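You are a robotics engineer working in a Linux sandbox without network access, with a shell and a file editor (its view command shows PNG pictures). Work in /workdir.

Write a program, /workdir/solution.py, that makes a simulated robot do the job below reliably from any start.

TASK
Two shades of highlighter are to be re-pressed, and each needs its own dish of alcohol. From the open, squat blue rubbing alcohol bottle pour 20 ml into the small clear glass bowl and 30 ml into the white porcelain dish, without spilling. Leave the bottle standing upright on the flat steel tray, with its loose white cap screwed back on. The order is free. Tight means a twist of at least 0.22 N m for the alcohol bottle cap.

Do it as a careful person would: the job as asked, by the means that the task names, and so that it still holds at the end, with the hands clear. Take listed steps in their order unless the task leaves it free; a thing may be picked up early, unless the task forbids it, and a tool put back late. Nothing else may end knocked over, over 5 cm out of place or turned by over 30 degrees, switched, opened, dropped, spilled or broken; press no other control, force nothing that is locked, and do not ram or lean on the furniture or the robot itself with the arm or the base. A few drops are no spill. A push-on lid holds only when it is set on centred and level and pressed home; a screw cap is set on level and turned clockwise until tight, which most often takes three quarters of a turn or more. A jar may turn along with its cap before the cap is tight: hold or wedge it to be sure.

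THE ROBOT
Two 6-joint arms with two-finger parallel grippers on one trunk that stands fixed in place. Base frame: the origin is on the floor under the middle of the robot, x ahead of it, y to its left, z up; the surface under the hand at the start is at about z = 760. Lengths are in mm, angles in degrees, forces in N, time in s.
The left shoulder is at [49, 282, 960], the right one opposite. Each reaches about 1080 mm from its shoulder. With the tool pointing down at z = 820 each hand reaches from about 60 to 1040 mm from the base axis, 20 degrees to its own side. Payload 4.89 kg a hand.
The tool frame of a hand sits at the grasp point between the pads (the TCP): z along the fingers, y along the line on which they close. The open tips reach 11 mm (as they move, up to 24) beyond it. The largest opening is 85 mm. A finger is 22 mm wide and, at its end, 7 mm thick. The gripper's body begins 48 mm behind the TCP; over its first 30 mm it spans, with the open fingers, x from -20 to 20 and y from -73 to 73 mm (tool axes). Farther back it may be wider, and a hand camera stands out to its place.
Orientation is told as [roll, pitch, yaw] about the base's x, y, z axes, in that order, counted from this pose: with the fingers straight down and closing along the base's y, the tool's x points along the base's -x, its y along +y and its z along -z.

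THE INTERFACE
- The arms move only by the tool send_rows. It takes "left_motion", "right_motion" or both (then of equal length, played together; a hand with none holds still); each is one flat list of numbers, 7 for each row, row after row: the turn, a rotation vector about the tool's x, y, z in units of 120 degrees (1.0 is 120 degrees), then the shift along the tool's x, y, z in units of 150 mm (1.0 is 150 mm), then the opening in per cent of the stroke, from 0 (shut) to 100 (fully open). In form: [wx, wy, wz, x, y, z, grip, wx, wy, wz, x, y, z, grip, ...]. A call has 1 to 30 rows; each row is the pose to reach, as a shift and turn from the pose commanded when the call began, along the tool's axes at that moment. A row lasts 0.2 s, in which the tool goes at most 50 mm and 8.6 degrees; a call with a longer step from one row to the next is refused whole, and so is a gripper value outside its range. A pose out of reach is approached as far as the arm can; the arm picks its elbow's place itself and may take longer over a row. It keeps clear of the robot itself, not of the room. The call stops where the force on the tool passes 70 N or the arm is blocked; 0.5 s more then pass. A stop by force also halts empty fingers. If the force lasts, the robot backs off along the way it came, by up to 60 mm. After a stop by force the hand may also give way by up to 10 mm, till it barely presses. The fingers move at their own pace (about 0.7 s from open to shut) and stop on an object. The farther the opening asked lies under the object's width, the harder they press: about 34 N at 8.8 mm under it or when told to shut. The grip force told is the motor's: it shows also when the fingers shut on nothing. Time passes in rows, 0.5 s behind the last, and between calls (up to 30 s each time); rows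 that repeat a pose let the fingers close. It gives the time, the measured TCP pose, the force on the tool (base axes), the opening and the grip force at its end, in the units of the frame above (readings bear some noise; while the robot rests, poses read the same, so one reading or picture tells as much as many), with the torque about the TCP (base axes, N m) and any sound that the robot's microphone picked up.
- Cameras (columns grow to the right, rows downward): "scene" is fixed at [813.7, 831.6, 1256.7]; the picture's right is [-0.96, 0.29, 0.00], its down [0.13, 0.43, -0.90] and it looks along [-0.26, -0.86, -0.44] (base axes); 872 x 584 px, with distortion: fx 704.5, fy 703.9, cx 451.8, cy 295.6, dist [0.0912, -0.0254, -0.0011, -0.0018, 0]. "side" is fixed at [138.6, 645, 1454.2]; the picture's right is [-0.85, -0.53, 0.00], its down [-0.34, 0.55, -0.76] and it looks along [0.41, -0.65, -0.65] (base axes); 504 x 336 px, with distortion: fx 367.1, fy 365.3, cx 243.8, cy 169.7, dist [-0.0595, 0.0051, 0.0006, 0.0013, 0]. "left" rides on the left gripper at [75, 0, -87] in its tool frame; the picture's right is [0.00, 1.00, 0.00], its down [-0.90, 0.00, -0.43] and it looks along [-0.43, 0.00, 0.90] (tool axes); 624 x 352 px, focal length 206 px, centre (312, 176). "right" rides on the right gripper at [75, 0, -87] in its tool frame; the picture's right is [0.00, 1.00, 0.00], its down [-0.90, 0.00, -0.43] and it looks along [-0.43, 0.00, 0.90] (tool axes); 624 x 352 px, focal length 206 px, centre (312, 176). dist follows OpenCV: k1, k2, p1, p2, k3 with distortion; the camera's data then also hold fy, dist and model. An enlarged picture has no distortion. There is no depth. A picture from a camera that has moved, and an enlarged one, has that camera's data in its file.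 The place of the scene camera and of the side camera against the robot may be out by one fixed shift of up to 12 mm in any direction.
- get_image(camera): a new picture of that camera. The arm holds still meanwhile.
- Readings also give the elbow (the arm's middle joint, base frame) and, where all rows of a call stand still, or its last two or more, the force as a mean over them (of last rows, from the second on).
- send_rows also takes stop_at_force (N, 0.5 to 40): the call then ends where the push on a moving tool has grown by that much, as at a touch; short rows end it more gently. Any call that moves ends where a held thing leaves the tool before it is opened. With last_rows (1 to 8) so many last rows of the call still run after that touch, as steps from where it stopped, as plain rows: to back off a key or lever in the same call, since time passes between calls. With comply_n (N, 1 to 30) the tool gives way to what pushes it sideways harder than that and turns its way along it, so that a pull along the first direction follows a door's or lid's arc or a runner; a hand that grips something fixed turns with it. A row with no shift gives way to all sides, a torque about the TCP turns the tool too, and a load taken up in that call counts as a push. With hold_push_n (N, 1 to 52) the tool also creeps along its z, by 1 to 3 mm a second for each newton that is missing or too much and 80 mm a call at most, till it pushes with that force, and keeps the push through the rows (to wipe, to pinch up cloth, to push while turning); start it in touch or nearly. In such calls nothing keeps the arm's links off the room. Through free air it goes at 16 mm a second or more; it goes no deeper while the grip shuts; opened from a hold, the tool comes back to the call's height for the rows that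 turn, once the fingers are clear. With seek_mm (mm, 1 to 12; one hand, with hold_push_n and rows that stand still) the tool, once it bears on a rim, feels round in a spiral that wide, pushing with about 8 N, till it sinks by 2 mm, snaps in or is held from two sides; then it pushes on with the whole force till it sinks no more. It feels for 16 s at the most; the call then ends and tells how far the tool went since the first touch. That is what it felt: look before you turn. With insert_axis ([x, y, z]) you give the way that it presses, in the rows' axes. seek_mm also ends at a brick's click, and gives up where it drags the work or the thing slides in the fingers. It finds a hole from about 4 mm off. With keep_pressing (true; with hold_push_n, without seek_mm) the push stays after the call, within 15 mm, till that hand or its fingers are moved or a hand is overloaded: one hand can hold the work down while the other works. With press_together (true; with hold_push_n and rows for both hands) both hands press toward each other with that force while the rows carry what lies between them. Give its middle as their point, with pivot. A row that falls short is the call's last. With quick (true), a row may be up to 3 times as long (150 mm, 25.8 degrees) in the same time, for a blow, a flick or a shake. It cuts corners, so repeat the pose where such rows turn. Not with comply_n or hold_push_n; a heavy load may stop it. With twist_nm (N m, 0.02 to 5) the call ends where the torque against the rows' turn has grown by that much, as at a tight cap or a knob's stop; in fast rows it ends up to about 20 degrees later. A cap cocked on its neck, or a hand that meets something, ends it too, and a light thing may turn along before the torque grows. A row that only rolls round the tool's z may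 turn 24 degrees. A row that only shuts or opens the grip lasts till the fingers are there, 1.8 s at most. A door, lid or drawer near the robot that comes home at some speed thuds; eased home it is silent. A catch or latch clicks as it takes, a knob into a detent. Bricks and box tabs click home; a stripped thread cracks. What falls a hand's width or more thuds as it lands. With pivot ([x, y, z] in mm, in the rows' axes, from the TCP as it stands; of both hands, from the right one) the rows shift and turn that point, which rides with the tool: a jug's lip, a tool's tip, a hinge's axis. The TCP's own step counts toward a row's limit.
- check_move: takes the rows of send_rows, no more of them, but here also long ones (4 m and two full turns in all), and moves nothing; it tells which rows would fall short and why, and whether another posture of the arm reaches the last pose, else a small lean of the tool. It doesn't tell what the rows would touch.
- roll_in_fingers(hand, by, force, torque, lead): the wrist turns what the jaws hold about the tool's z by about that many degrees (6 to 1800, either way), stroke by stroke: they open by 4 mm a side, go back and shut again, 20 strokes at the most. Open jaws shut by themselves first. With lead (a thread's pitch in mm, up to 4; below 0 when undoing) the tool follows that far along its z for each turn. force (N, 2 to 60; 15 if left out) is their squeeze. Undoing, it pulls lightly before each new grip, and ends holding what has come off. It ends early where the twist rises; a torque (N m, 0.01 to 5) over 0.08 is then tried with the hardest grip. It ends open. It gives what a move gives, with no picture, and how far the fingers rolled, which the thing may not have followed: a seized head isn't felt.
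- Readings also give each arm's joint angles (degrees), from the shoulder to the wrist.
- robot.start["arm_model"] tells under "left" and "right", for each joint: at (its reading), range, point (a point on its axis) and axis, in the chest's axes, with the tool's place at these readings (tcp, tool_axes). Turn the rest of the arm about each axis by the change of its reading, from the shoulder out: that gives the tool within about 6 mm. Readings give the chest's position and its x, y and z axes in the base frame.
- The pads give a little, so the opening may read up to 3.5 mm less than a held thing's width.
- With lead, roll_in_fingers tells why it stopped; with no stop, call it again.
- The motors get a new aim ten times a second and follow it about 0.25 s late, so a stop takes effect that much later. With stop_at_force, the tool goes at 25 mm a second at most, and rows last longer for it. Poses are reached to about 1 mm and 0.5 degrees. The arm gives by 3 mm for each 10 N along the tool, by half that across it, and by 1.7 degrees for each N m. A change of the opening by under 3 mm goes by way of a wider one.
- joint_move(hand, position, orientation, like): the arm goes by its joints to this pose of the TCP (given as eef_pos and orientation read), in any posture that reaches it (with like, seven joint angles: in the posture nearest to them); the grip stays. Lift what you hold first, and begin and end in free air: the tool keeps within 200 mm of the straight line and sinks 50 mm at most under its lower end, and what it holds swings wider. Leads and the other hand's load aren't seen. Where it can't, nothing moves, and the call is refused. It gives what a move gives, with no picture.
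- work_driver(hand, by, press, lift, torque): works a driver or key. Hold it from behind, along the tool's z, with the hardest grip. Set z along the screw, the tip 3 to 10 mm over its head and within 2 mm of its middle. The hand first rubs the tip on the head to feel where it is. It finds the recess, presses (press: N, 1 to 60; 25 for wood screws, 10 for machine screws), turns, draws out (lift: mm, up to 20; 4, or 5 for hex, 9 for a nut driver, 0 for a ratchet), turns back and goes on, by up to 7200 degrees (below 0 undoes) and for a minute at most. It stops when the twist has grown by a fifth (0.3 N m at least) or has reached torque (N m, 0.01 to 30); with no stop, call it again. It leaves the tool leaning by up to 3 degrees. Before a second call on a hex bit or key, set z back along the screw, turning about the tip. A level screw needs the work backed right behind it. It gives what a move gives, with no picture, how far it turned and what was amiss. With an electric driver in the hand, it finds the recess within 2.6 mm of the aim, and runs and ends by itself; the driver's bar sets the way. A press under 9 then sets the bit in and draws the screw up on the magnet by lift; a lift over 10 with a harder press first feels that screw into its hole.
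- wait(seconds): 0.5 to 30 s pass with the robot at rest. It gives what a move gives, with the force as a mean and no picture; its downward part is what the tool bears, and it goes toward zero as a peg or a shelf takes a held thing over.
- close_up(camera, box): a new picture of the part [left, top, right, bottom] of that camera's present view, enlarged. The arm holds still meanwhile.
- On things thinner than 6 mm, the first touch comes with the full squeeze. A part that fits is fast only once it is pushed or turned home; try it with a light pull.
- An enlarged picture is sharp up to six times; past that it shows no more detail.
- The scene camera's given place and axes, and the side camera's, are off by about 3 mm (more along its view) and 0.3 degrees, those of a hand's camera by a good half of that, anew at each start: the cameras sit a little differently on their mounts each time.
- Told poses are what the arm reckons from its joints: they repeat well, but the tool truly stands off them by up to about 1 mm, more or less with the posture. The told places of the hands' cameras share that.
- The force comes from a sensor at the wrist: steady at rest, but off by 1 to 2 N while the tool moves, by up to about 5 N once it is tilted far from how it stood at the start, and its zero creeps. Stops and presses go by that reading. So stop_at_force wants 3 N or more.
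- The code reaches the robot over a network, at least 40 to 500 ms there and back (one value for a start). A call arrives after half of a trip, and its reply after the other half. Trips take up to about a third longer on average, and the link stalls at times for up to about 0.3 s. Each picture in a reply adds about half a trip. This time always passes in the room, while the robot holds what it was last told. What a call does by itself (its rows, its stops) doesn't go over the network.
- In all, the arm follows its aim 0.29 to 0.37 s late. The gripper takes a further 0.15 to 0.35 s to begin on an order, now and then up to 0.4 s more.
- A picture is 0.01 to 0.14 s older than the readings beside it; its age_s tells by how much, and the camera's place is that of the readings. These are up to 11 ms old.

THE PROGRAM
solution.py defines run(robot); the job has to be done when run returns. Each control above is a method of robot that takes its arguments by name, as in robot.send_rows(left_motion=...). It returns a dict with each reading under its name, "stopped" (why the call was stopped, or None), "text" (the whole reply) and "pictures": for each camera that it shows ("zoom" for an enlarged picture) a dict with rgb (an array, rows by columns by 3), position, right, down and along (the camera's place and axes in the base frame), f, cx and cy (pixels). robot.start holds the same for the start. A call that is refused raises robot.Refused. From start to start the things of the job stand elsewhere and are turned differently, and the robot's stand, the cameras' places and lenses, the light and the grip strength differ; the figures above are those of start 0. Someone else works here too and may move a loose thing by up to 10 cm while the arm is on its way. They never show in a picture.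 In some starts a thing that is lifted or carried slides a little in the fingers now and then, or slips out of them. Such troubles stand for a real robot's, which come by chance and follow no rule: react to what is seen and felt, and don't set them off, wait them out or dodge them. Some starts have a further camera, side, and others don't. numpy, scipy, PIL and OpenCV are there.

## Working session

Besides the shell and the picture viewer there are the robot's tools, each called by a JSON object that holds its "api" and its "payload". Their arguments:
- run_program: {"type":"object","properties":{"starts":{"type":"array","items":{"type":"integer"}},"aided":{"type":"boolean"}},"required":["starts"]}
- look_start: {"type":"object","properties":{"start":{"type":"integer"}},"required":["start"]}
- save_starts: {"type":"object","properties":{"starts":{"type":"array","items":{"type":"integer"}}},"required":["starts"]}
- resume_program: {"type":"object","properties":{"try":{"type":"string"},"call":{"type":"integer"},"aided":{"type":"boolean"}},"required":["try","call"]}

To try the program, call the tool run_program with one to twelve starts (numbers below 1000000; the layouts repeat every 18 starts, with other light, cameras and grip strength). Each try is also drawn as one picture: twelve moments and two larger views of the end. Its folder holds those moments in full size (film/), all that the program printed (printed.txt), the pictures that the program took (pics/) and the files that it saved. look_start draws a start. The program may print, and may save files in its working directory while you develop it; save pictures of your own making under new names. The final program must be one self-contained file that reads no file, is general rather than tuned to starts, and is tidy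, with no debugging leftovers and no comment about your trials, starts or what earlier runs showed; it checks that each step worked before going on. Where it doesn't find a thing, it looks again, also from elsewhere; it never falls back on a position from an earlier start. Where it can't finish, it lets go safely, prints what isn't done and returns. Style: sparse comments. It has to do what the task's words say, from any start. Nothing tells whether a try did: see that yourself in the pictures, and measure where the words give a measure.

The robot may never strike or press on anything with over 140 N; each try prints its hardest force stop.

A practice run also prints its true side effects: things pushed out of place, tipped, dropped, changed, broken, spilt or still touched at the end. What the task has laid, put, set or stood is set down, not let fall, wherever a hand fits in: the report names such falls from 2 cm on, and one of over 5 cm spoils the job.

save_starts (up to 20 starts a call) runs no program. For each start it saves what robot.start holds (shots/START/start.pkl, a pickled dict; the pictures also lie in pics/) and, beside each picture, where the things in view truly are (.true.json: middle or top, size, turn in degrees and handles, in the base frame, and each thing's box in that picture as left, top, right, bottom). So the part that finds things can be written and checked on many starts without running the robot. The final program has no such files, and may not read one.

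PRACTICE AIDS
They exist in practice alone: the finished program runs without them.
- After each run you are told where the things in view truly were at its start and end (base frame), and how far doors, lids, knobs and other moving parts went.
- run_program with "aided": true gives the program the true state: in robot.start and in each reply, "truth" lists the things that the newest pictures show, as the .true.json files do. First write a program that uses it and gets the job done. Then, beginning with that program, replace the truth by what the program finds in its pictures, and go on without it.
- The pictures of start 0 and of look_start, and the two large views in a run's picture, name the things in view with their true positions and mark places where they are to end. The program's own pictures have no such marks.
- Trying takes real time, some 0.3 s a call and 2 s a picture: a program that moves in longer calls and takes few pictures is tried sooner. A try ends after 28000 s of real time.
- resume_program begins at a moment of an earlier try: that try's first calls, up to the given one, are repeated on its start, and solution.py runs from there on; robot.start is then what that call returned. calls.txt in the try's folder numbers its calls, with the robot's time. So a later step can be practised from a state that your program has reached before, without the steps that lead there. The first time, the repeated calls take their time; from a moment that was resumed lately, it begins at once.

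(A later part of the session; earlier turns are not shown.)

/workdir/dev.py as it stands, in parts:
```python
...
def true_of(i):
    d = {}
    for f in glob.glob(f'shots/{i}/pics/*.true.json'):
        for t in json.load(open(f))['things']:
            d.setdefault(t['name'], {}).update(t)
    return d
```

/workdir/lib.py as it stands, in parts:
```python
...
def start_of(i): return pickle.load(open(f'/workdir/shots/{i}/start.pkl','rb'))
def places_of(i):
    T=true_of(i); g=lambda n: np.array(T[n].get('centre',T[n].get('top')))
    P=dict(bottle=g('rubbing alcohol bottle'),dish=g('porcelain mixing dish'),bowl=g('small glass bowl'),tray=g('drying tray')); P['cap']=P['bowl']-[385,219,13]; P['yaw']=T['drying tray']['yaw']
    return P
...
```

```bash
cd /workdir && cat d_aid.py a3.py lib.py
```

```text
import pickle
def truth(r, name):
    return np.array([t for t in r['truth'] if t['name'] == name and 'centre' in t][0]['centre'])
def brief(a, tag=''):
    r, n = a.reply, a.name
    print(tag, r['t'], n, r[n+'_eef_pos'], r[n+'_orientation'], 'F', r[n+'_force'], 'T', r[n+'_wrist_torque'], 'w', r[n+'_gripper_width'], r[n+'_gripper_force'], r[n+'_joint angles'], r['stopped'], [l for l in r['text'].split('\n') if not l.startswith(('left_','right_','chest','t:')) and 'allow' not in l])
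LOG = []
def keep(robot, tag, pic, arm=None, **kw):
    LOG.append(dict(tag=tag, pic={k: v for k, v in pic.items()}, pose=arm.pose if arm else None, arm=arm.name if arm else None, **kw))
    return pic
def dump(): pickle.dump(LOG, open('log.pkl', 'wb'))
def crowd_from(things):
    def crowding(points, place, radius):
        cost = 0
        for c, r, top in things:
            if apart(c, place) < 10: continue
            hit = (np.hypot(points[:, 0] - c[0], points[:, 1] - c[1]) < r + 10) & (points[:, 2] < top + 8)
            cost += 10 * hit.any()
        return cost
    return crowding
def plan_all(arms, P, crowding):
    hold = plain_hold(); out = []
    for a in arms:
        o = arms[1 - arms.index(a)]
        st = dict(grasp=best_side(a, hold, P['bottle'], crowding), dish=best_stance(a, hold, P['dish'], DISH, crowding),
                  bowl=best_stance(a, hold, P['bowl'], BOWL, crowding), tray=best_side(a, hold, P['tray'], crowding))
        cost = sum(s.cost if s else np.inf for s in st.values())
        out.append((cost, a, o, st))
    return out
def resumed(robot, start):
    first = pickle.load(open(f'/workdir/shots/{start}/start.pkl', 'rb'))
    class R:
        def __getattr__(s, k): return getattr(robot, k)
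    r = R(); r.start = dict(robot.start)
    for k in ('arm_model', 'pictures', 'chest position'): r.start[k] = first[k]
    return r
def around(p, r): return ring(np.asarray(p, float), r, np.arange(0, 360, 45))
class Aid:
    def __init__(s, robot): s.robot = robot; s.T = {}; s.note(robot.start)
    def note(s, r):
        for t in r.get('truth', []):
            if 'centre' in t: s.T[t['name']] = dict(t, t=len(LOG))
    def at(s, n): return np.array(s.T[NAMES[n]]['centre'])
    def tell(s, n): t = s.T[NAMES[n]]; return f"{n} {t['centre']} yaw {t['yaw']} tilt {t['tilt']} @{t['t']}"
NAMES = dict(bottle='rubbing alcohol bottle', dish='porcelain mixing dish', bowl='small glass bowl', tray='drying tray', cap='alcohol bottle cap')
def run(robot):
    aid = Aid(robot)
    gi, cu = robot.get_image, robot.close_up
    class R:
        def __getattr__(s, k): return getattr(robot, k)
        def get_image(s, **k): r = gi(**k); aid.note(r); return r
        def close_up(s, **k): r = cu(**k); aid.note(r); return r
    try: flow(R(), aid)
    except Exception as e:
        import traceback; print(traceback.format_exc()[-500:])
    finally:
        dump(); open('notes.txt', 'w').write('\n'.join(NOTES))
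NOTES = []
def say(*a): NOTES.append(' '.join(str(x) for x in a))
def brief(a, tag=''):
    r, n = a.reply, a.name
    say(tag, r['t'], n, r[n+'_eef_pos'], r[n+'_orientation'], 'F', r[n+'_force'], 'T', r[n+'_wrist_torque'], 'w', r[n+'_gripper_width'], r[n+'_gripper_force'], [l for l in r['text'].split('\n') if not l.startswith(('left_','right_','chest','t:')) and 'allow' not in l])
def flow(robot, aid):
    def snap(tag, arm, centre=None, radius=None):
        pic = arm.picture() if centre is None else arm.close_up(centre, radius)
        return keep(robot, tag, pic, arm, truth={k: dict(aid.T[v]) for k, v in NAMES.items() if v in aid.T}, lens=arm.lens_at)
    arms = [Arm(robot, 'left'), Arm(robot, 'right')]
    for a in arms: a.lens_at = lens_place(robot.start['pictures'][a.name])
    for x, y, z in ((480, 200, 1080), (740, 150, 1020)):
        for a in arms: a.travel(*down_pose([x, a.side * y, z], 180), mm=48)
        for a in arms: snap('survey', a)
    P = {k: aid.at(k) for k in NAMES}
    crowding = crowd_from([(P['dish'], 40, 791), (P['cap'], 17, 776), (P['cap'] + [290, -225, 0], 22, 818)])
    cost, H, C, st = min(plan_all(arms, P, crowding), key=lambda t: t[0])
    say('holder', H.name, {k: (int(s.azimuth), s.lean) for k, s in st.items()})
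    C.follow([down_pose([520, C.side * 330, 1120], 180), down_pose([300, C.side * 700, 1150], 180 + C.side * 50)])
    hold = plain_hold()
    H.travel(*down_pose([560, H.side * 250, 1060], 180))
    H.repose(*upright_pose(hold, np.array([600, H.side * 250, 1080.]), 0), True)
    az = st['grasp'].azimuth
    p, r = hover_pose(hold, P['bottle'], az)
    H.follow(swing(H, hold, p + r @ hold.mouth + 70 * UP, az) + [(p, r)] * 2)
    snap('hover', H)
    b = aid.at('bottle'); say('bottle moved', b - P['bottle']); mouth = at_height(b, TABLE + 103)
    if apart(b, P['bottle']) > 10:
        print('bottle moved', b - P['bottle']); az = best_side(H, hold, b, crowding).azimuth
        H.shift(60 * UP); p, r = hover_pose(hold, b, az); H.follow([(p + 60 * UP, r), (p, r), (p, r)]); snap('hover', H); P['bottle'] = b
    snap('hover zoom', H, mouth, 25)
    p, r = upright_pose(hold, mouth, az)
    H.go(p - 55 * heading(az) + 6 * UP, r); why = H.go(p, r, mm=12, stop_at_force=6, rest=1); say('approach', why)
    snap('at bottle', H, mouth, 25); say(aid.tell('bottle'))
    H.fingers(0); brief(H, 'grasp')
    tried = [(H.width, az)]
    for k in range(3):
        if H.width < 74.5: break
        off = 15 - np.degrees(np.arccos(min(H.width / 76.7, 1)))
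        az2 = az + off if k == 0 else tried[0][1] - (15 - np.degrees(np.arccos(min(tried[0][0] / 76.7, 1)))) if k == 1 else az + off
        H.fingers(85); snap('regrasp', H, mouth, 25); mouth = at_height(aid.at('bottle'), 863); az = az2
        H.travel(*upright_pose(hold, mouth, az), degrees=5); H.fingers(0); brief(H, 'regrasp %.1f' % az); say(aid.tell('bottle'))
    snap('gripped', H, mouth, 25); say(aid.tell('bottle'))
    H.shift(12 * UP, mm=6, rest=1); why = H.shift((CARRY - 863 - 12) * UP, mm=20, rest=1); brief(H, 'lifted')
    def mouth_now(): return H.pose[0] + H.pose[1] @ hold.mouth
    snap('lifted', H, mouth_now(), 25); say(aid.tell('bottle'), mouth_now())
    if H.width < 70: raise Trouble('lost')
    for v, ready, tops in ((DISH, 73, (88, 90)), (BOWL, 76, (92, 94))):
        place = aid.at(v.name); s = st[v.name]
        way = way_to_look(hold, place, s)
        H.follow(swing(H, hold, way[0][0] + way[0][1] @ hold.mouth, s.azimuth) + way + way[-1:])
        snap('look ' + v.name, H); say(aid.tell(v.name), aid.tell('bottle')); brief(H, 'look')
        if apart(aid.at(v.name), place) > 10:
            print(v.name, 'moved', aid.at(v.name) - place); H.follow(way[::-1]); place = aid.at(v.name); s = best_stance(H, hold, place, v, crowding)
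            way = way_to_look(hold, place, s)
            H.follow(swing(H, hold, way[0][0] + way[0][1] @ hold.mouth, s.azimuth) + way + way[-1:])
        snap('look zoom ' + v.name, H, at_height(place, v.top), v.radius + 15)
        H.follow([pouring_pose(hold, place, s, v, ready)] * 2, mm=15, degrees=4); brief(H, 'ready')
        snap('mouth', H, mouth_now(), 25); snap('empty ' + v.name, H, at_height(place, v.top), v.radius + 6)
        for top in tops:
            tilts = list(np.linspace(ready, top, 8)[1:]) + [top] * 10 + list(np.linspace(top, ready, 4)[1:]) + [ready] * 8
            H.follow([pouring_pose(hold, place, s, v, t) for t in tilts]); brief(H, 'poured')
            snap('pool ' + v.name, H, at_height(place, v.top), v.radius + 6); LOG[-1].update(tilts=tilts, stance=tuple(s)); say(aid.tell('bottle'))
        snap('mouth', H, mouth_now(), 25)
        H.follow(way[-1:] * 2, mm=15, degrees=4); snap('after ' + v.name, H, at_height(place, v.top), 90)
        H.follow(way[::-1])
    H.follow(swing(H, hold, at_height(H.base + 520 * heading(H.side * 22), CARRY), H.side * 22)); brief(H, 'waiting')
    snap('waiting', H); snap('mouth', H, mouth_now(), 25)
    cap = aid.at('cap'); base_az = azimuth_of(cap - C.base) + 180 - 45
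    C.follow(glide(C, np.array([480, C.side * 400, 1050.]), 180)); C.follow(glide(C, at_height(cap, 900) + 30 * heading(base_az), base_az), grip=66)
    snap('over cap', C); say(aid.tell('cap'))
    if apart(aid.at('cap'), cap) > 10:
        print('cap moved', aid.at('cap') - cap); cap = aid.at('cap'); C.follow(glide(C, at_height(cap, 900) + 30 * heading(base_az), base_az))
    snap('over cap zoom', C, at_height(cap, 776), 40)
    C.travel(*down_pose(at_height(cap, 815), base_az))
    say('down', C.go(*down_pose(at_height(cap, 787), base_az), mm=10, stop_at_force=6, rest=1)); C.fingers(0); brief(C, 'cap grip')
    C.fingers(50); base_az += 90; C.play([down_pose(C.aim[0], base_az - d) for d in (67.5, 45, 22.5, 0)]); C.fingers(0); brief(C, 'cap grip 2')
    snap('cap gripped', C, at_height(cap, 776), 30); say(aid.tell('cap'))
    C.travel(*down_pose(at_height(cap, 930), base_az), mm=25, rest=1); brief(C, 'cap up'); snap('cap lifted', C, C.pose[0] - 11 * UP, 30); say(aid.tell('cap'))
    C.follow(glide(C, np.array([430, C.side * 520, 960.]), 180 + C.side * 20))
    tray = aid.at('tray'); best = None
    for place, floor, extra in ((tray, 761, 0), (P['bottle'], 760, 3)):
        for az in azimuths_toward(H, place):
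            c = H.strain([upright_pose(hold, at_height(place, z), az) for z in (863, CARRY)] + [hover_pose(hold, place, az)], True) + extra
            c += ((az - azimuth_of(place - H.base) + H.side * 15) / 40) ** 2
            for cam in (az, az + 180):
                cc = c + C.strain([down_pose(at_height(place, z), cam + d) for z in (874, 960) for d in range(-50, 51, 10)], False)
                if best is None or cc < best[0]: best = (cc, place, floor, az, cam)
    say('capping', best); _, place, floor, az, cam = best
    H.follow(swing(H, hold, at_height(place, CARRY), az)); snap('over stand', H); say(aid.tell('tray'))
    H.travel(*upright_pose(hold, at_height(place, floor + 103 + 8), az), mm=25)
    H.go(*upright_pose(hold, at_height(place, floor + 103 - 5), az), mm=3, stop_at_force=4); brief(H, 'stood')
    snap('stood', H, mouth_now(), 25); say(aid.tell('bottle'), mouth_now())
    m = at_height(aid.at('bottle'), floor + 103); first = cam + 50
    C.follow(glide(C, at_height(m, 960) + 30 * heading(first) * (1 if cam == az else 0), first)); C.follow([down_pose(at_height(m, 915) + 30 * heading(first) * (1 if cam == az else 0), first)] * 2)
    brief(C, 'beside'); snap('beside mouth', C); snap('beside mouth zoom', C, m, 45)
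    C.travel(*down_pose(at_height(m, m[2] + 27 + 6), first), mm=15, rest=1); snap('cap over mouth', H, m + 8 * UP, 30); say(aid.tell('cap'), m)
    C.go(*down_pose(at_height(m, m[2] + 5), first), mm=3, stop_at_force=5); brief(C, 'seated')
    snap('seated', H, m + 8 * UP, 30); say(aid.tell('cap'))
    for k in range(7):
        p = C.aim[0]
        why = C.play([down_pose(p, first - d) for d in np.arange(10, 101, 10)], hold_push_n=5, twist_nm=0.35); brief(C, 'stroke %d' % k)
        if why: break
        C.fingers(46); p = C.aim[0]
        C.play([down_pose(p, first - d) for d in np.arange(80, -1, -20)]); C.fingers(0); brief(C, 'again')
    snap('tight', H, m + 8 * UP, 30); say(aid.tell('cap'), aid.tell('bottle'))
    C.fingers(56); C.shift(110 * UP)
    C.follow(glide(C, np.array([430, C.side * 520, 1050.]), 180))
    if floor == 760:
        az = st['tray'].azimuth; m = at_height(tray, 864)
        H.shift(82 * UP, mm=20); H.follow(swing(H, hold, at_height(tray, CARRY), az))
        H.travel(*upright_pose(hold, m + 8 * UP, az), mm=25); H.go(*upright_pose(hold, m - 5 * UP, az), mm=3, stop_at_force=4); brief(H, 'on tray')
    H.fingers(85); H.shift(-60 * heading(az) + 5 * UP, mm=15); H.travel(*hover_pose(hold, m, az)); snap('end', H)
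from dev import *
import time, types, warnings
warnings.filterwarnings('ignore')
exec(''.join(open('/workdir/'+f).read() for f in ('p_core.py','p_things.py','p_plan.py','p_fit.py','p_see.py')))
def start_of(i): return pickle.load(open(f'/workdir/shots/{i}/start.pkl','rb'))
def places_of(i):
    T=true_of(i); g=lambda n: np.array(T[n].get('centre',T[n].get('top')))
    P=dict(bottle=g('rubbing alcohol bottle'),dish=g('porcelain mixing dish'),bowl=g('small glass bowl'),tray=g('drying tray')); P['cap']=P['bowl']-[385,219,13]; P['yaw']=T['drying tray']['yaw']
    return P
import re
def log_of(r): return pickle.load(open(f'/workdir/runs/{r}/log.pkl','rb'))
def entries(runs, pat):
    for r in runs:
        for k,e in enumerate(log_of(r)):
            if re.fullmatch(pat,e['tag']): yield r,k,e
def draw(pic,*curves,w=None,text=''):
    a=pic['rgb'].copy()
    for c,col in zip(curves,((255,0,0),(0,255,0),(255,255,0),(0,255,255))):
        for x,y in c: 
            if 0<=x<a.shape[1]-.5 and 0<=y<a.shape[0]-.5: cv2.circle(a,(int(round(x)),int(round(y))),1,col,-1)
    if w: a=cv2.resize(a,(w,int(w*a.shape[0]/a.shape[1])),interpolation=cv2.INTER_AREA)
    cv2.putText(a,text,(2,12),0,.42,(255,255,0))
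    return a
```

View /workdir/start0/pics/000_scene.png

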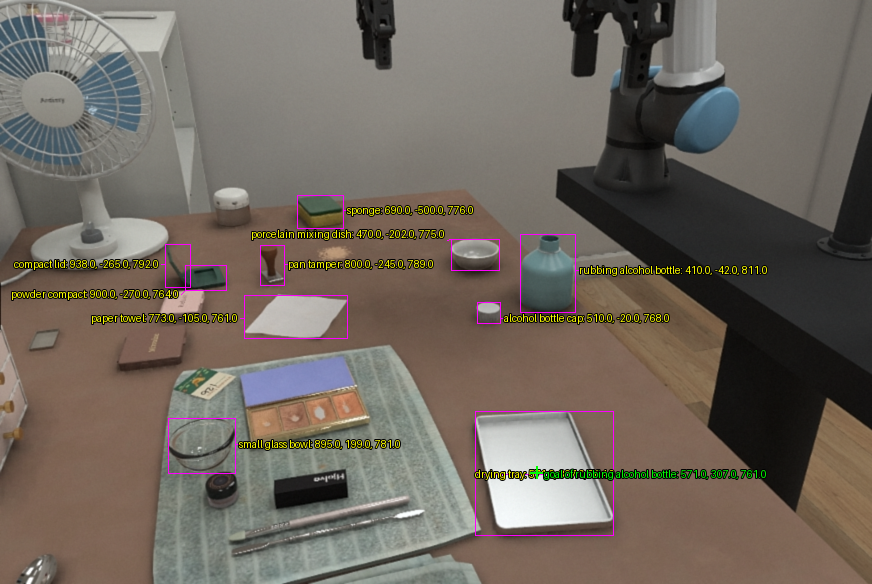

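```bash
cd /workdir && cat dev.py tmp/sheet.py tmp/t10.py tmp/t11.py; cat runs/012_start1/notes.txt | cut -c1-260; nproc; free -g
```

```text
import json, glob, pickle, numpy as np, cv2
from PIL import Image
np.set_printoptions(precision=2, suppress=True, linewidth=200)
def load(path):
    path = path.replace('.png', '')
    d = json.load(open(path + '.json'))
    for k in ('position', 'right', 'down', 'along', 'dist'):
        if k in d: d[k] = np.array(d[k], float)
    d['rgb'] = np.array(Image.open(path + '.png').convert('RGB'))
    return d
def save(img, name='tmp/a.png', scale=1):
    img = np.clip(img, 0, 255).astype(np.uint8)
    if scale != 1: img = cv2.resize(img, None, fx=scale, fy=scale, interpolation=cv2.INTER_CUBIC)
    Image.fromarray(img).save(name)
def tile(ims, cols):
    ims = [np.dstack([i] * 3) if i.ndim == 2 else i for i in ims]
    H = max(i.shape[0] for i in ims); W = max(i.shape[1] for i in ims)
    M = np.zeros((H * ((len(ims) + cols - 1) // cols), W * cols, 3), np.uint8)
    for k, i in enumerate(ims): M[k // cols * H:k // cols * H + i.shape[0], k % cols * W:k % cols * W + i.shape[1]] = np.clip(i, 0, 255)
    return M
def true_of(i):
    d = {}
    for f in glob.glob(f'shots/{i}/pics/*.true.json'):
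        for t in json.load(open(f))['things']:
            d.setdefault(t['name'], {}).update(t)
    return d
import sys; sys.path.insert(0,'.')
from dev import *
def sheet(runs, pat, cols, w, out='tmp/a.png'):
    import re
    ims=[]
    for r in runs:
        for k,e in enumerate(pickle.load(open(f'runs/{r}/log.pkl','rb'))):
            if re.fullmatch(pat,e['tag']):
                a=e['pic']['rgb']; a=cv2.resize(a,(w,int(w*a.shape[0]/a.shape[1])),interpolation=cv2.INTER_AREA)
                cv2.putText(a,f"{r[2:]} {k} {e['tag']}",(2,12),0,.42,(255,255,0)); ims.append(a)
    save(tile(ims,cols),out)
if __name__=='__main__': sheet(sys.argv[4:],sys.argv[1],int(sys.argv[2]),int(sys.argv[3]))
import sys; sys.path.insert(0,'.')
from lib import *
ims=[]
def blue(pic): c=log_colour(pic,1.0); return c[...,2]-c[...,0]
for r,k,e in entries(sys.argv[1:],'(look zoom|empty|pool|after) (dish|bowl)'):
    v=DISH if 'dish' in e['tag'] else BOWL; pic=e['pic']; T=np.array(e['truth'][v.name]['centre'])
    p,sc=spot_white_disc([pic],Area.around(T,40,1.),v.radius,v.top) if v is DISH else spot_glass_rim([pic],Area.around(T,60,0.75),v.radius,v.top-1)
    c,sh=fit_rim(pic,v,p); out=f'{r} {k} {e["tag"]} spot {(p-T)[:2]} {sc:.2f} rim {(c-T)[:2]} {sh:.2f}'
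    cur=[circle_outline(pic,c,v.radius)[0][::3]]
    if e['tag'][:4] in('pool','afte'):
        f=blue(pic); best=(-9,)
        def ol(q):
            px,n=circle_outline(pic,at_height(c,q[0]),q[1]); return px[vis],n[vis]
        for z in np.arange(768,792,1.):
            for rad in np.arange(16,36,.5):
                pts=ring(at_height(c,z),rad,np.arange(0,360,3)); at=pts+(pic['position']-pts)*((v.top-z)/(pic['position'][2]-z)); vis=np.hypot(*(at-c)[:,:2].T)<v.radius-3.5
                if vis.sum()<50: continue
                px,n=ol((z,rad)); d=np.nan_to_num(sample(f,px[None]-2.5*n)-sample(f,px[None]+2.5*n))
                s=np.clip(d,-.05,.06).sum()
                if s>best[0]: best=(s,z,rad,vis)
        vis=best[3]; q,s2=fit_outline(f,ol,best[1:3],(4,3),least=0.004)
        out+=f' pool z {q[0]-760:.2f} r {q[1]:.2f} vis {vis.mean():.2f} share {s2:.2f}'; cur.append(ol(q)[0][::2])
        ims.append(draw(pic,*cur,w=468,text=f'{r[2:]} {k}'))
    print(out)
save(tile(ims,3))
import sys; sys.path.insert(0,'.')
from lib import *
ims=[]
for r,k,e in entries(sys.argv[1:],'over cap zoom|cap gripped|cap lifted|beside mouth zoom'):
    p,R=e['pose']; pic=e['pic']; T=np.array(e['truth']['cap']['centre'])+8*UP
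    if e['tag']=='over cap zoom': c,ax,sh=fit_cap(pic,T+[2,-2,0],UP,True)
    else: c,ax,sh=fit_cap(pic,p+R@[0,0,11.],-R[:,2])
    print(r,k,e['tag'],c-T,'tool',R.T@(c-p),np.degrees(R.T@ax)[:2],sh)
    ims.append(draw(pic,circle_outline(pic,c,CAP_TOP_RADIUS,ax)[0][::2],w=390,text=f'{r[2:]} {k}'))
for r in sys.argv[1:]:
    L=log_of(r); pics=[e['pic'] for e in L if e['tag']=='survey']; P=places_of(int(r.split('start')[1])%18)
    t=time.time(); A=Area((280,-600),(1080,600),2.0); out=[]
    for k,f in (('bottle',lambda: spot_bottle(pics,Area((280,-600),(1080,600),3.0))),('dish',lambda: spot_white_disc(pics,A,39.5,791)),('cap',lambda: spot_white_disc(pics,A,17,776)),('bowl',lambda: spot_glass_rim(pics,A,31,798))):
        p,sc=f(); out.append(f'{k} {(p-P[k])[:2]} {sc:.2f}')
    p,yaw,sc=spot_tray(pics,Area((240,-600),(1080,600),4.0)); out.append(f'tray {(p-P["tray"])[:2]} {(yaw-P["yaw"]+90)%180-90} {sc:.2f}')
    print(r,' | '.join(out),'%.1fs'%(time.time()-t))
    for pic in pics:
        q,y,sh=fit_tray(pic,p,yaw); print('   tray fit',(q-P['tray'])[:2],round((y-P["yaw"]+90)%180-90,1),sh)
    for e in L:
        if e['tag'] in('hover','end'):
            T=np.array(e['truth']['bottle']['centre']); p,sc=spot_bottle([e['pic']],Area.around(T,170,3.)); print('   ',e['tag'],(p-T)[:2],sc)
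save(tile(ims,4))
for i in range(18):
    s=start_of(i); P=places_of(i); pic=s['pictures']['scene']
    p,yaw,sc=spot_tray([pic],Area.around(P['tray'],230,4.0)); q,y,sh=fit_tray(pic,p,yaw); print(i,np.round(pic['position']),(p-P['tray'])[:2],'%.2f'%sc,(q-P['tray'])[:2],round((y-P["yaw"]+90)%180-90,1),sh)
holder left {'grasp': (-11, 0), 'dish': (-69, -80), 'bowl': (-40, -70), 'tray': (34, 0)}
bottle moved [0. 0. 0.]
approach None
bottle [538.0, 73.0, 811.0] yaw -76.0 tilt 0 @6
grasp 31.8 left [535.3, 73.9, 808.4] [-0.2, 75.2, 168.1] F [1.0, 1.4, 0.0] T [0.02, -0.04, -0.2] w 76.0 37.4 []
regrasp -4.7 37.4 left [535.2, 73.4, 808.3] [0.1, 75.2, 175.6] F [1.2, 1.2, -1.2] T [0.02, -0.2, -0.16] w 74.8 37.3 []
bottle [538.0, 73.0, 811.0] yaw -76.0 tilt 0 @7
regrasp -19.2 43.8 left [535.1, 73.8, 808.2] [-0.5, 75.1, 160.5] F [1.3, 0.8, -0.7] T [0.01, -0.12, -0.13] w 76.4 37.4 []
bottle [538.0, 73.0, 811.0] yaw -76.0 tilt 0 @8
regrasp -9.3 49.7 left [534.6, 73.9, 808.2] [0.0, 75.1, 170.9] F [1.3, 0.9, -0.6] T [0.02, -0.12, -0.13] w 75.7 37.2 []
bottle [538.0, 73.0, 811.0] yaw -76.0 tilt 0 @9
bottle [539.0, 73.0, 811.0] yaw -76.0 tilt 0 @10
lifted 53.5 left [535.0, 74.0, 890.6] [0.0, 75.1, 170.9] F [1.4, 1.3, -2.6] T [0.0, -0.16, -0.2] w 75.7 37.8 []
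bottle [539.0, 73.0, 894.0] yaw -76.0 tilt 0 @11 [537.8691754   73.54043256 944.60515374]
dish [648.0, -382.0, 775.0] yaw -71.0 tilt 0 @12 bottle [687.0, -343.0, 886.0] yaw -125.0 tilt 60 @12
look 60.4 left [688.5, -338.3, 884.5] [-72.3, 26.4, 46.8] F [-0.6, 1.5, -2.7] T [-0.13, -0.13, -0.03] w 75.7 36.7 []
ready 63.0 left [695.1, -350.4, 850.9] [-76.2, 13.9, 45.4] F [1.5, 0.8, -2.0] T [-0.02, -0.03, -0.18] w 75.7 38.1 []
poured 70.3 left [695.5, -350.9, 851.1] [-76.0, 13.5, 45.6] F [1.4, 0.9, -1.8] T [-0.03, -0.05, -0.15] w 75.7 37.4 []
bottle [695.0, -356.0, 851.0] yaw -111.0 tilt 73 @16
poured 77.2 left [695.4, -350.8, 850.9] [-75.9, 13.7, 45.6] F [0.0, 0.9, -1.5] T [0.0, -0.08, -0.04] w 75.7 37.7 []
bottle [694.0, -356.0, 851.0] yaw -112.0 tilt 73 @17
bowl [945.0, 150.0, 781.0] yaw -90.0 tilt 0 @20 bottle [952.0, 207.0, 885.0] yaw -105.0 tilt 60 @20
look 92.3 left [950.0, 212.1, 884.2] [-63.3, 23.8, 84.4] F [1.3, 0.5, -2.2] T [-0.04, -0.09, -0.09] w 75.7 37.1 []
ready 95.0 left [961.9, 204.2, 849.8] [-67.5, 8.4, 83.2] F [1.8, -0.1, -1.3] T [0.05, 0.04, -0.01] w 75.7 37.1 []
poured 102.2 left [962.4, 204.0, 849.7] [-67.4, 8.4, 83.5] F [1.7, 0.0, -1.6] T [0.04, -0.02, -0.02] w 75.7 36.9 []
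bottle [965.0, 199.0, 849.0] yaw -98.0 tilt 76 @24
poured 109.1 left [962.1, 203.8, 850.2] [-67.3, 8.6, 83.5] F [1.4, 0.8, -1.7] T [-0.03, -0.09, -0.13] w 75.7 36.6 []
bottle [965.0, 199.0, 850.0] yaw -99.0 tilt 76 @25
waiting 120.6 left [538.2, 614.3, 890.4] [-0.4, 75.3, -158.2] F [1.2, 0.8, -1.0] T [0.01, -0.03, -0.07] w 75.7 37.1 []
cap [560.0, -70.0, 768.0] yaw -90.0 tilt 0 @30
down None
cap grip 134.1 right [560.2, -69.5, 787.0] [0.0, 0.1, -10.0] F [-0.3, -0.1, 0.2] T [0.02, -0.05, 0.0] w 33.1 37.6 []
cap grip 2 139.6 right [560.3, -69.4, 787.0] [0.0, 0.1, 80.1] F [0.0, 0.2, 0.1] T [-0.02, -0.01, 0.0] w 33.5 37.9 []
cap [560.0, -70.0, 768.0] yaw -90.0 tilt 0 @32
cap up 142.3 right [559.9, -69.8, 930.2] [0.0, 0.0, 80.1] F [0.2, -0.1, -0.9] T [0.02, 0.01, -0.01] w 33.5 37.4 []
cap [560.0, -70.0, 911.0] yaw -90.0 tilt 0 @33
capping (np.float64(4.008342868401103), array([538.,  73., 811.]), 760, np.float64(-19.99100055113383), np.float64(160.00899944886618))
tray [498.0, 381.0, 764.0] yaw -91.0 tilt 0 @34
stood 154.9 left [535.8, 74.3, 808.2] [-0.2, 75.2, 160.0] F [1.1, 1.1, 0.3] T [-0.01, -0.06, -0.18] w 75.7 36.5 ["stopped in row 5 (left hand): the force on the tool changed by as much as was asked; the commanded pose now lies on the row's line, as far along a
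bottle [540.0, 73.0, 812.0] yaw -87.0 tilt 0 @35 [538.42876822  73.30205379 862.21012573]
beside 160.7 right [539.0, 72.9, 912.8] [-0.3, 0.0, 30.2] F [0.0, 0.0, 0.1] T [0.0, -0.01, -0.01] w 33.5 37.5 []
cap [539.0, 73.0, 876.0] yaw -140.0 tilt 0 @38 [540.  73. 863.]
seated 165.6 right [539.4, 73.1, 880.5] [-0.2, 0.0, 30.2] F [-0.3, -0.3, 0.3] T [0.04, -0.05, 0.0] w 33.5 38.2 ["stopped in row 7 (right hand): the force on the tool changed by as much as was asked; the commanded pose now lies on the row's line, as far along a
cap [539.0, 73.0, 862.0] yaw -140.0 tilt 0 @39
stroke 0 168.8 right [539.5, 72.7, 879.5] [0.1, -0.1, -70.1] F [-0.8, -1.2, 4.4] T [-0.01, 0.02, 0.03] w 33.5 37.9 []
again 175.2 right [539.0, 73.1, 877.4] [-0.1, 0.0, 30.0] F [0.0, -0.9, 0.5] T [-0.03, -0.08, 0.0] w 33.5 37.6 []
stroke 1 178.2 right [539.3, 73.0, 876.1] [0.0, 0.0, -69.8] F [-0.8, -1.3, 4.3] T [-0.01, -0.05, 0.04] w 33.5 37.7 []
again 184.6 right [539.3, 72.8, 873.8] [-0.1, 0.0, 29.9] F [-0.1, -0.7, 0.4] T [-0.04, -0.11, 0.0] w 33.5 38.1 []
stroke 2 187.0 right [539.1, 72.6, 872.9] [0.0, -0.1, -36.4] F [0.7, -0.5, 0.1] T [0.06, -0.11, -0.41] w 33.1 37.5 ['stopped in row 9 (right hand): the torque grew by the amount asked; the commanded pose is now the measured one']
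cap [539.0, 73.0, 859.0] yaw -43.0 tilt 0 @40 bottle [539.0, 73.0, 812.0] yaw -87.0 tilt 0 @40
on tray 203.6 left [498.4, 379.4, 809.3] [0.1, 75.1, -145.7] F [2.0, 0.6, 1.3] T [0.01, 0.1, 0.05] w 75.7 36.9 ["stopped in row 5 (left hand): the force on the tool changed by as much as was asked; the commanded pose now lies on the row's line, as far along as
2
               total        used        free      shared  buff/cache   available
Mem:               3           0           3           0           0           3
Swap:              0           0           0
```

```bash
cd /workdir && python3 -c "
from lib import *
for i in range(18):
    P=places_of(i); s=start_of(i)
    print(i,{k:(np.round(v).astype(int).tolist() if k!='yaw' else round(v)) for k,v in P.items()}, list(s['pictures']), s['chest position'])
T=true_of(0)
for k,v in T.items(): print(k,v)
"
```

```text
0 {'bottle': [410, -42, 811], 'dish': [470, -202, 775], 'bowl': [895, 199, 781], 'tray': [571, 307, 764], 'cap': [510, -20, 768], 'yaw': 79} ['scene', 'right', 'left', 'side'] [0.2, -0.2, 959.9]
1 {'bottle': [538, 73, 811], 'dish': [648, -382, 775], 'bowl': [945, 150, 781], 'tray': [498, 381, 764], 'cap': [560, -69, 768], 'yaw': -91} ['scene', 'right', 'left', 'side'] [0.1, 0.1, 959.9]
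2 {'bottle': [557, 29, 811], 'dish': [617, -284, 775], 'bowl': [945, 149, 781], 'tray': [597, 420, 764], 'cap': [560, -70, 768], 'yaw': 62} ['scene', 'right', 'left', 'side'] [0.1, -0.0, 960.2]
3 {'bottle': [646, 4, 811], 'dish': [547, -187, 775], 'bowl': [945, 149, 781], 'tray': [562, 228, 764], 'cap': [560, -70, 768], 'yaw': 72} ['scene', 'right', 'left', 'side'] [-0.0, -0.2, 960.0]
4 {'bottle': [416, -97, 811], 'dish': [496, -265, 775], 'bowl': [895, 100, 781], 'tray': [452, 194, 764], 'cap': [510, -119, 768], 'yaw': -171} ['scene', 'right', 'left', 'side'] [-0.0, -0.1, 960.0]
5 {'bottle': [348, -1, 811], 'dish': [343, -251, 775], 'bowl': [795, 49, 781], 'tray': [417, 263, 764], 'cap': [410, -170, 768], 'yaw': -89} ['scene', 'right', 'left', 'side'] [-0.1, -0.1, 959.8]
6 {'bottle': [371, 0, 811], 'dish': [369, -179, 775], 'bowl': [845, 49, 781], 'tray': [477, 343, 764], 'cap': [460, -170, 768], 'yaw': 97} ['scene', 'right', 'left', 'side'] [-0.1, -0.0, 959.8]
7 {'bottle': [536, 125, 811], 'dish': [490, -247, 775], 'bowl': [845, 99, 781], 'tray': [415, 410, 764], 'cap': [460, -120, 768], 'yaw': -22} ['scene', 'right', 'left', 'side'] [0.2, 0.0, 960.0]
8 {'bottle': [591, -99, 811], 'dish': [628, -443, 775], 'bowl': [895, 0, 781], 'tray': [516, 59, 764], 'cap': [510, -219, 768], 'yaw': 87} ['scene', 'right', 'left', 'side'] [0.0, -0.1, 960.0]
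9 {'bottle': [508, -282, 811], 'dish': [440, -473, 775], 'bowl': [795, 49, 781], 'tray': [352, 8, 761], 'cap': [410, -170, 768], 'yaw': -102} ['scene', 'right', 'left', 'side'] [-0.2, 0.1, 959.9]
10 {'bottle': [570, -76, 811], 'dish': [719, -437, 775], 'bowl': [895, 49, 781], 'tray': [549, 376, 764], 'cap': [510, -170, 768], 'yaw': 34} ['scene', 'right', 'left', 'side'] [-0.0, 0.1, 960.1]
11 {'bottle': [548, 75, 811], 'dish': [651, -53, 775], 'bowl': [945, 199, 781], 'tray': [606, 242, 764], 'cap': [560, -20, 768], 'yaw': -87} ['scene', 'right', 'left', 'side'] [0.0, -0.1, 959.9]
12 {'bottle': [570, 95, 811], 'dish': [598, -409, 775], 'bowl': [895, 99, 781], 'tray': [452, 294, 764], 'cap': [510, -120, 768], 'yaw': 102} ['scene', 'right', 'left', 'side'] [0.1, -0.2, 959.9]
13 {'bottle': [455, -306, 811], 'dish': [586, -421, 775], 'bowl': [845, 0, 781], 'tray': [399, 151, 761], 'cap': [460, -219, 768], 'yaw': -33} ['scene', 'right', 'left', 'side'] [0.2, 0.1, 960.0]
14 {'bottle': [667, -140, 811], 'dish': [636, -302, 775], 'bowl': [995, 0, 781], 'tray': [629, 58, 764], 'cap': [610, -219, 768], 'yaw': 142} ['scene', 'right', 'left', 'side'] [0.1, 0.1, 959.9]
15 {'bottle': [653, -63, 811], 'dish': [520, -391, 775], 'bowl': [945, 99, 781], 'tray': [594, 419, 764], 'cap': [560, -120, 768], 'yaw': 93} ['scene', 'right', 'left', 'side'] [-0.1, -0.0, 960.1]
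16 {'bottle': [606, 11, 811], 'dish': [647, -357, 775], 'bowl': [945, 149, 781], 'tray': [606, 435, 764], 'cap': [560, -70, 768], 'yaw': 65} ['scene', 'right', 'left', 'side'] [-0.1, -0.0, 960.1]
17 {'bottle': [360, -12, 811], 'dish': [523, -459, 775], 'bowl': [795, 99, 781], 'tray': [490, 387, 761], 'cap': [410, -120, 768], 'yaw': -91} ['scene', 'right', 'left', 'side'] [-0.1, -0.0, 959.9]
rubbing alcohol bottle {'name': 'rubbing alcohol bottle', 'centre': [410.0, -42.0, 811.0], 'size': [77.0, 77.0, 103.0], 'yaw': -65.0, 'tilt': 0, 'foot_top_z': [760.0, 863.0], 'box': [122, 43, 189, 92]}
small glass bowl {'name': 'small glass bowl', 'centre': [895.0, 199.0, 781.0], 'size': [63.0, 62.0, 34.0], 'yaw': -90.0, 'tilt': 0, 'foot_top_z': [764.0, 799.0], 'box': [284, 245, 306, 265]}
porcelain mixing dish {'name': 'porcelain mixing dish', 'centre': [470.0, -202.0, 775.0], 'size': [80.0, 78.0, 31.0], 'yaw': 113.0, 'tilt': 0, 'foot_top_z': [760.0, 791.0], 'box': [71, 81, 119, 122]}
drying tray {'name': 'drying tray', 'top': [571.0, 307.0, 761.0], 'size': [170.0, 110.0, 9.0], 'yaw': 79.0, 'centre': [571.0, 307.0, 764.0], 'tilt': 0, 'foot_top_z': [760.0, 769.0], 'box': [298, 116, 378, 173]}
pan tamper {'name': 'pan tamper', 'centre': [800.0, -245.0, 789.0], 'size': [44.0, 27.0, 58.0], 'yaw': -75.0, 'tilt': 0, 'foot_top_z': [760.0, 818.0], 'box': [120, 218, 149, 239]}
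paper towel {'name': 'paper towel', 'centre': [773.0, -105.0, 761.0], 'corners': [[849.0, -77.0, 761.0], [752.0, -27.0, 764.0], [697.0, -133.0, 760.0], [795.0, -183.0, 760.0]], 'top_z': 764.0, 'own_corners': [[752.0, -27.0, 764.0], [697.0, -133.0, 760.0], [795.0, -183.0, 760.0], [849.0, -77.0, 761.0]], 'lies_open': 1.0, 'box': [161, 192, 212, 235]}
alcohol bottle cap {'name': 'alcohol bottle cap', 'centre': [510.0, -20.0, 768.0], 'size': [34.0, 34.0, 16.0], 'yaw': -90.0, 'tilt': 0, 'foot_top_z': [760.0, 776.0], 'box': [182, 112, 201, 129]}
powder compact {'name': 'powder compact', 'centre': [900.0, -270.0, 764.0], 'size': [72.0, 50.0, 8.0], 'yaw': -82.0, 'tilt': 0, 'foot_top_z': [760.0, 768.0], 'box': [127, 242, 158, 259]}
sponge {'name': 'sponge', 'centre': [690.0, -500.0, 776.0], 'corners': [[727.0, -539.0, 763.0], [712.0, -451.0, 763.0], [653.0, -461.0, 763.0], [668.0, -549.0, 777.0]], 'top_z': 792.0, 'box': [0, 176, 51, 208]}
compact lid {'name': 'compact lid', 'centre': [938.0, -265.0, 792.0], 'handles': [[947.0, -264.0, 818.0]], 'moves': 'turns', 'axis': [-0.14, 0.99, 0.0], 'pivot': [926.0, -266.0, 768.0], 'now': 110.0, 'shut_open': [0.0, 110.0], 'box': [132, 256, 157, 270]}
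```

```bash
cd /workdir && python3 tmp/sheet.py '(empty|pool|after) (dish|bowl)' 4 468 012_start1 012_start14
```

```text
(no output)
```

View /workdir/tmp/a.png

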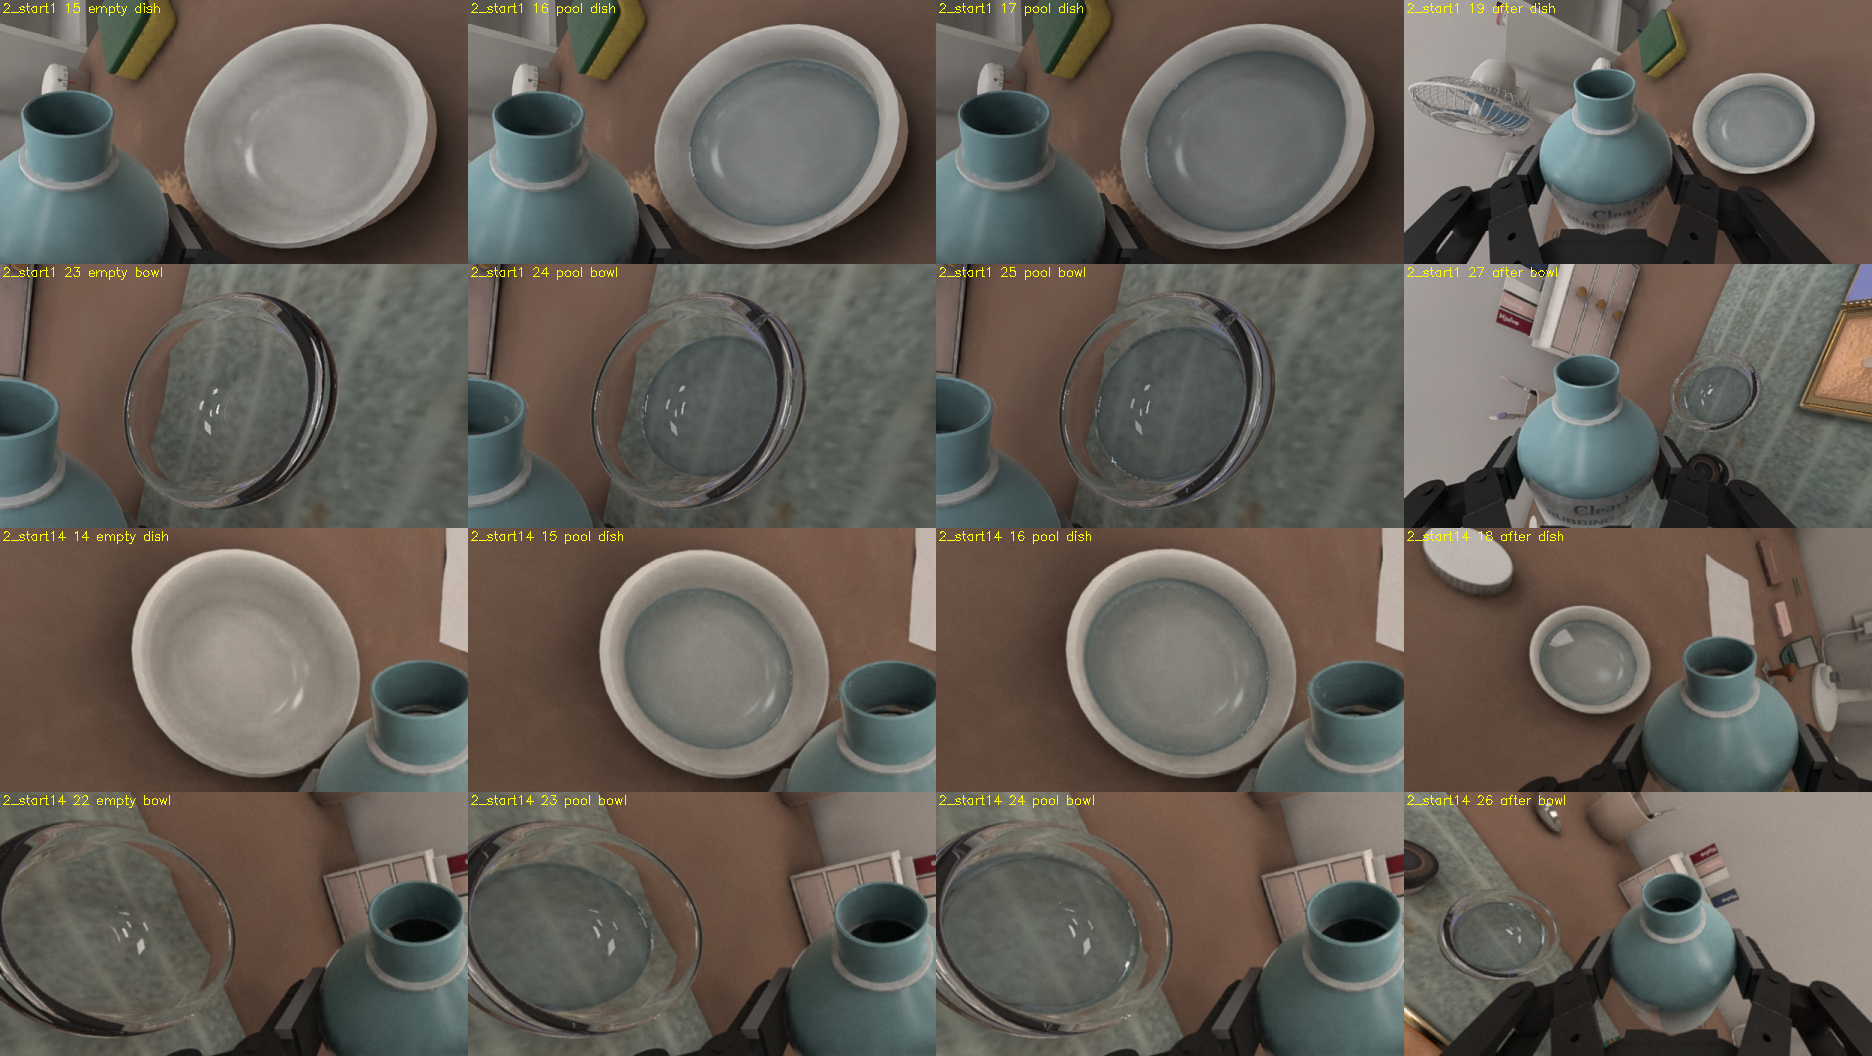

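```bash
cd /workdir && python3 tmp/sheet.py 'cap lifted|beside mouth zoom|cap over mouth|seated|tight|end' 6 330 012_start1 012_start14; grep -E "^(cap|seated|stroke|bottle|stood)" runs/012_start14/notes.txt | cut -c1-150 | tail -32
```

```text
bottle moved [0. 0. 0.]
bottle [667.0, -140.0, 811.0] yaw -158.0 tilt 0 @6
bottle [667.0, -140.0, 811.0] yaw -158.0 tilt 0 @7
bottle [667.0, -141.0, 811.0] yaw -158.0 tilt 0 @8
bottle [668.0, -141.0, 811.0] yaw -159.0 tilt 0 @9
bottle [669.0, -141.0, 893.0] yaw -159.0 tilt 0 @10 [ 668.25614772 -141.07418453  944.88348065]
bottle [644.0, -357.0, 836.0] yaw -157.0 tilt 72 @15
bottle [644.0, -357.0, 836.0] yaw -157.0 tilt 72 @16
bottle [1025.0, -56.0, 865.0] yaw -147.0 tilt 76 @23
bottle [1025.0, -56.0, 865.0] yaw -147.0 tilt 76 @24
cap [610.0, -220.0, 768.0] yaw -90.0 tilt 0 @29
cap grip 119.1 left [609.8, -220.3, 787.2] [0.1, -0.2, -94.2] F [0.2, -0.2, 0.7] T [0.02, -0.01, 0.0] w 33.1 29.6 []
cap grip 2 124.6 left [609.8, -220.5, 787.2] [0.1, -0.3, -4.4] F [0.0, -0.6, 0.1] T [0.12, 0.0, 0.02] w 33.1 30.0 []
cap [610.0, -221.0, 768.0] yaw -90.0 tilt 0 @31
cap up 127.0 left [609.5, -220.2, 929.9] [0.1, -0.3, -4.4] F [-0.2, -0.1, 0.0] T [0.01, -0.04, -0.01] w 33.1 29.8 []
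cap [609.0, -221.0, 911.0] yaw -87.0 tilt 0 @32
capping (np.float64(0.4600348708073639), array([629.,  58., 764.]), 761, np.float64(40.031676408539305), np.float64(40.031676408539305))
stood 140.9 right [628.8, 56.0, 822.7] [0.1, 75.1, -140.3] F [-2.3, 1.0, 0.9] T [0.1, -0.07, -0.05] w 73.6 27.4 ["stopped in row 3 (right hand): the f
bottle [636.0, 61.0, 817.0] yaw -125.0 tilt 12 @34 [631.02334262  57.87098528 876.7051494 ]
cap [636.0, 61.0, 877.0] yaw -173.0 tilt 0 @37 [636.  61. 864.]
seated 149.5 left [636.5, 61.1, 895.6] [-0.2, 0.2, -89.7] F [-0.5, 0.2, 1.6] T [-0.05, -0.04, -0.01] w 33.1 29.7 ["stopped in row 3 (left hand): the f
cap [636.0, 61.0, 876.0] yaw -172.0 tilt 0 @38
stroke 0 152.5 left [635.5, 60.4, 894.7] [0.2, -0.2, 169.9] F [-4.3, -1.7, 5.4] T [0.05, 0.1, 0.03] w 33.1 29.7 []
stroke 1 162.9 left [639.0, 56.8, 900.4] [0.9, 1.5, 170.3] F [8.6, -13.3, 14.5] T [-0.47, -0.2, 0.2] w 32.8 29.3 []
stroke 2 172.9 left [636.4, 61.1, 894.4] [-1.2, -0.9, 169.7] F [0.1, 0.8, 3.6] T [0.1, -0.09, -0.02] w 0.0 24.4 []
stroke 3 180.5 left [636.2, 60.8, 894.3] [0.1, -0.1, -103.8] F [0.3, 0.2, 1.4] T [-0.07, -0.03, 0.0] w 0.0 24.2 ['stopped in row 4 (left hand): the he
cap [823.0, -157.0, 782.0] yaw -71.0 tilt 90 @39 bottle [635.0, 61.0, 817.0] yaw -125.0 tilt 12 @39
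```

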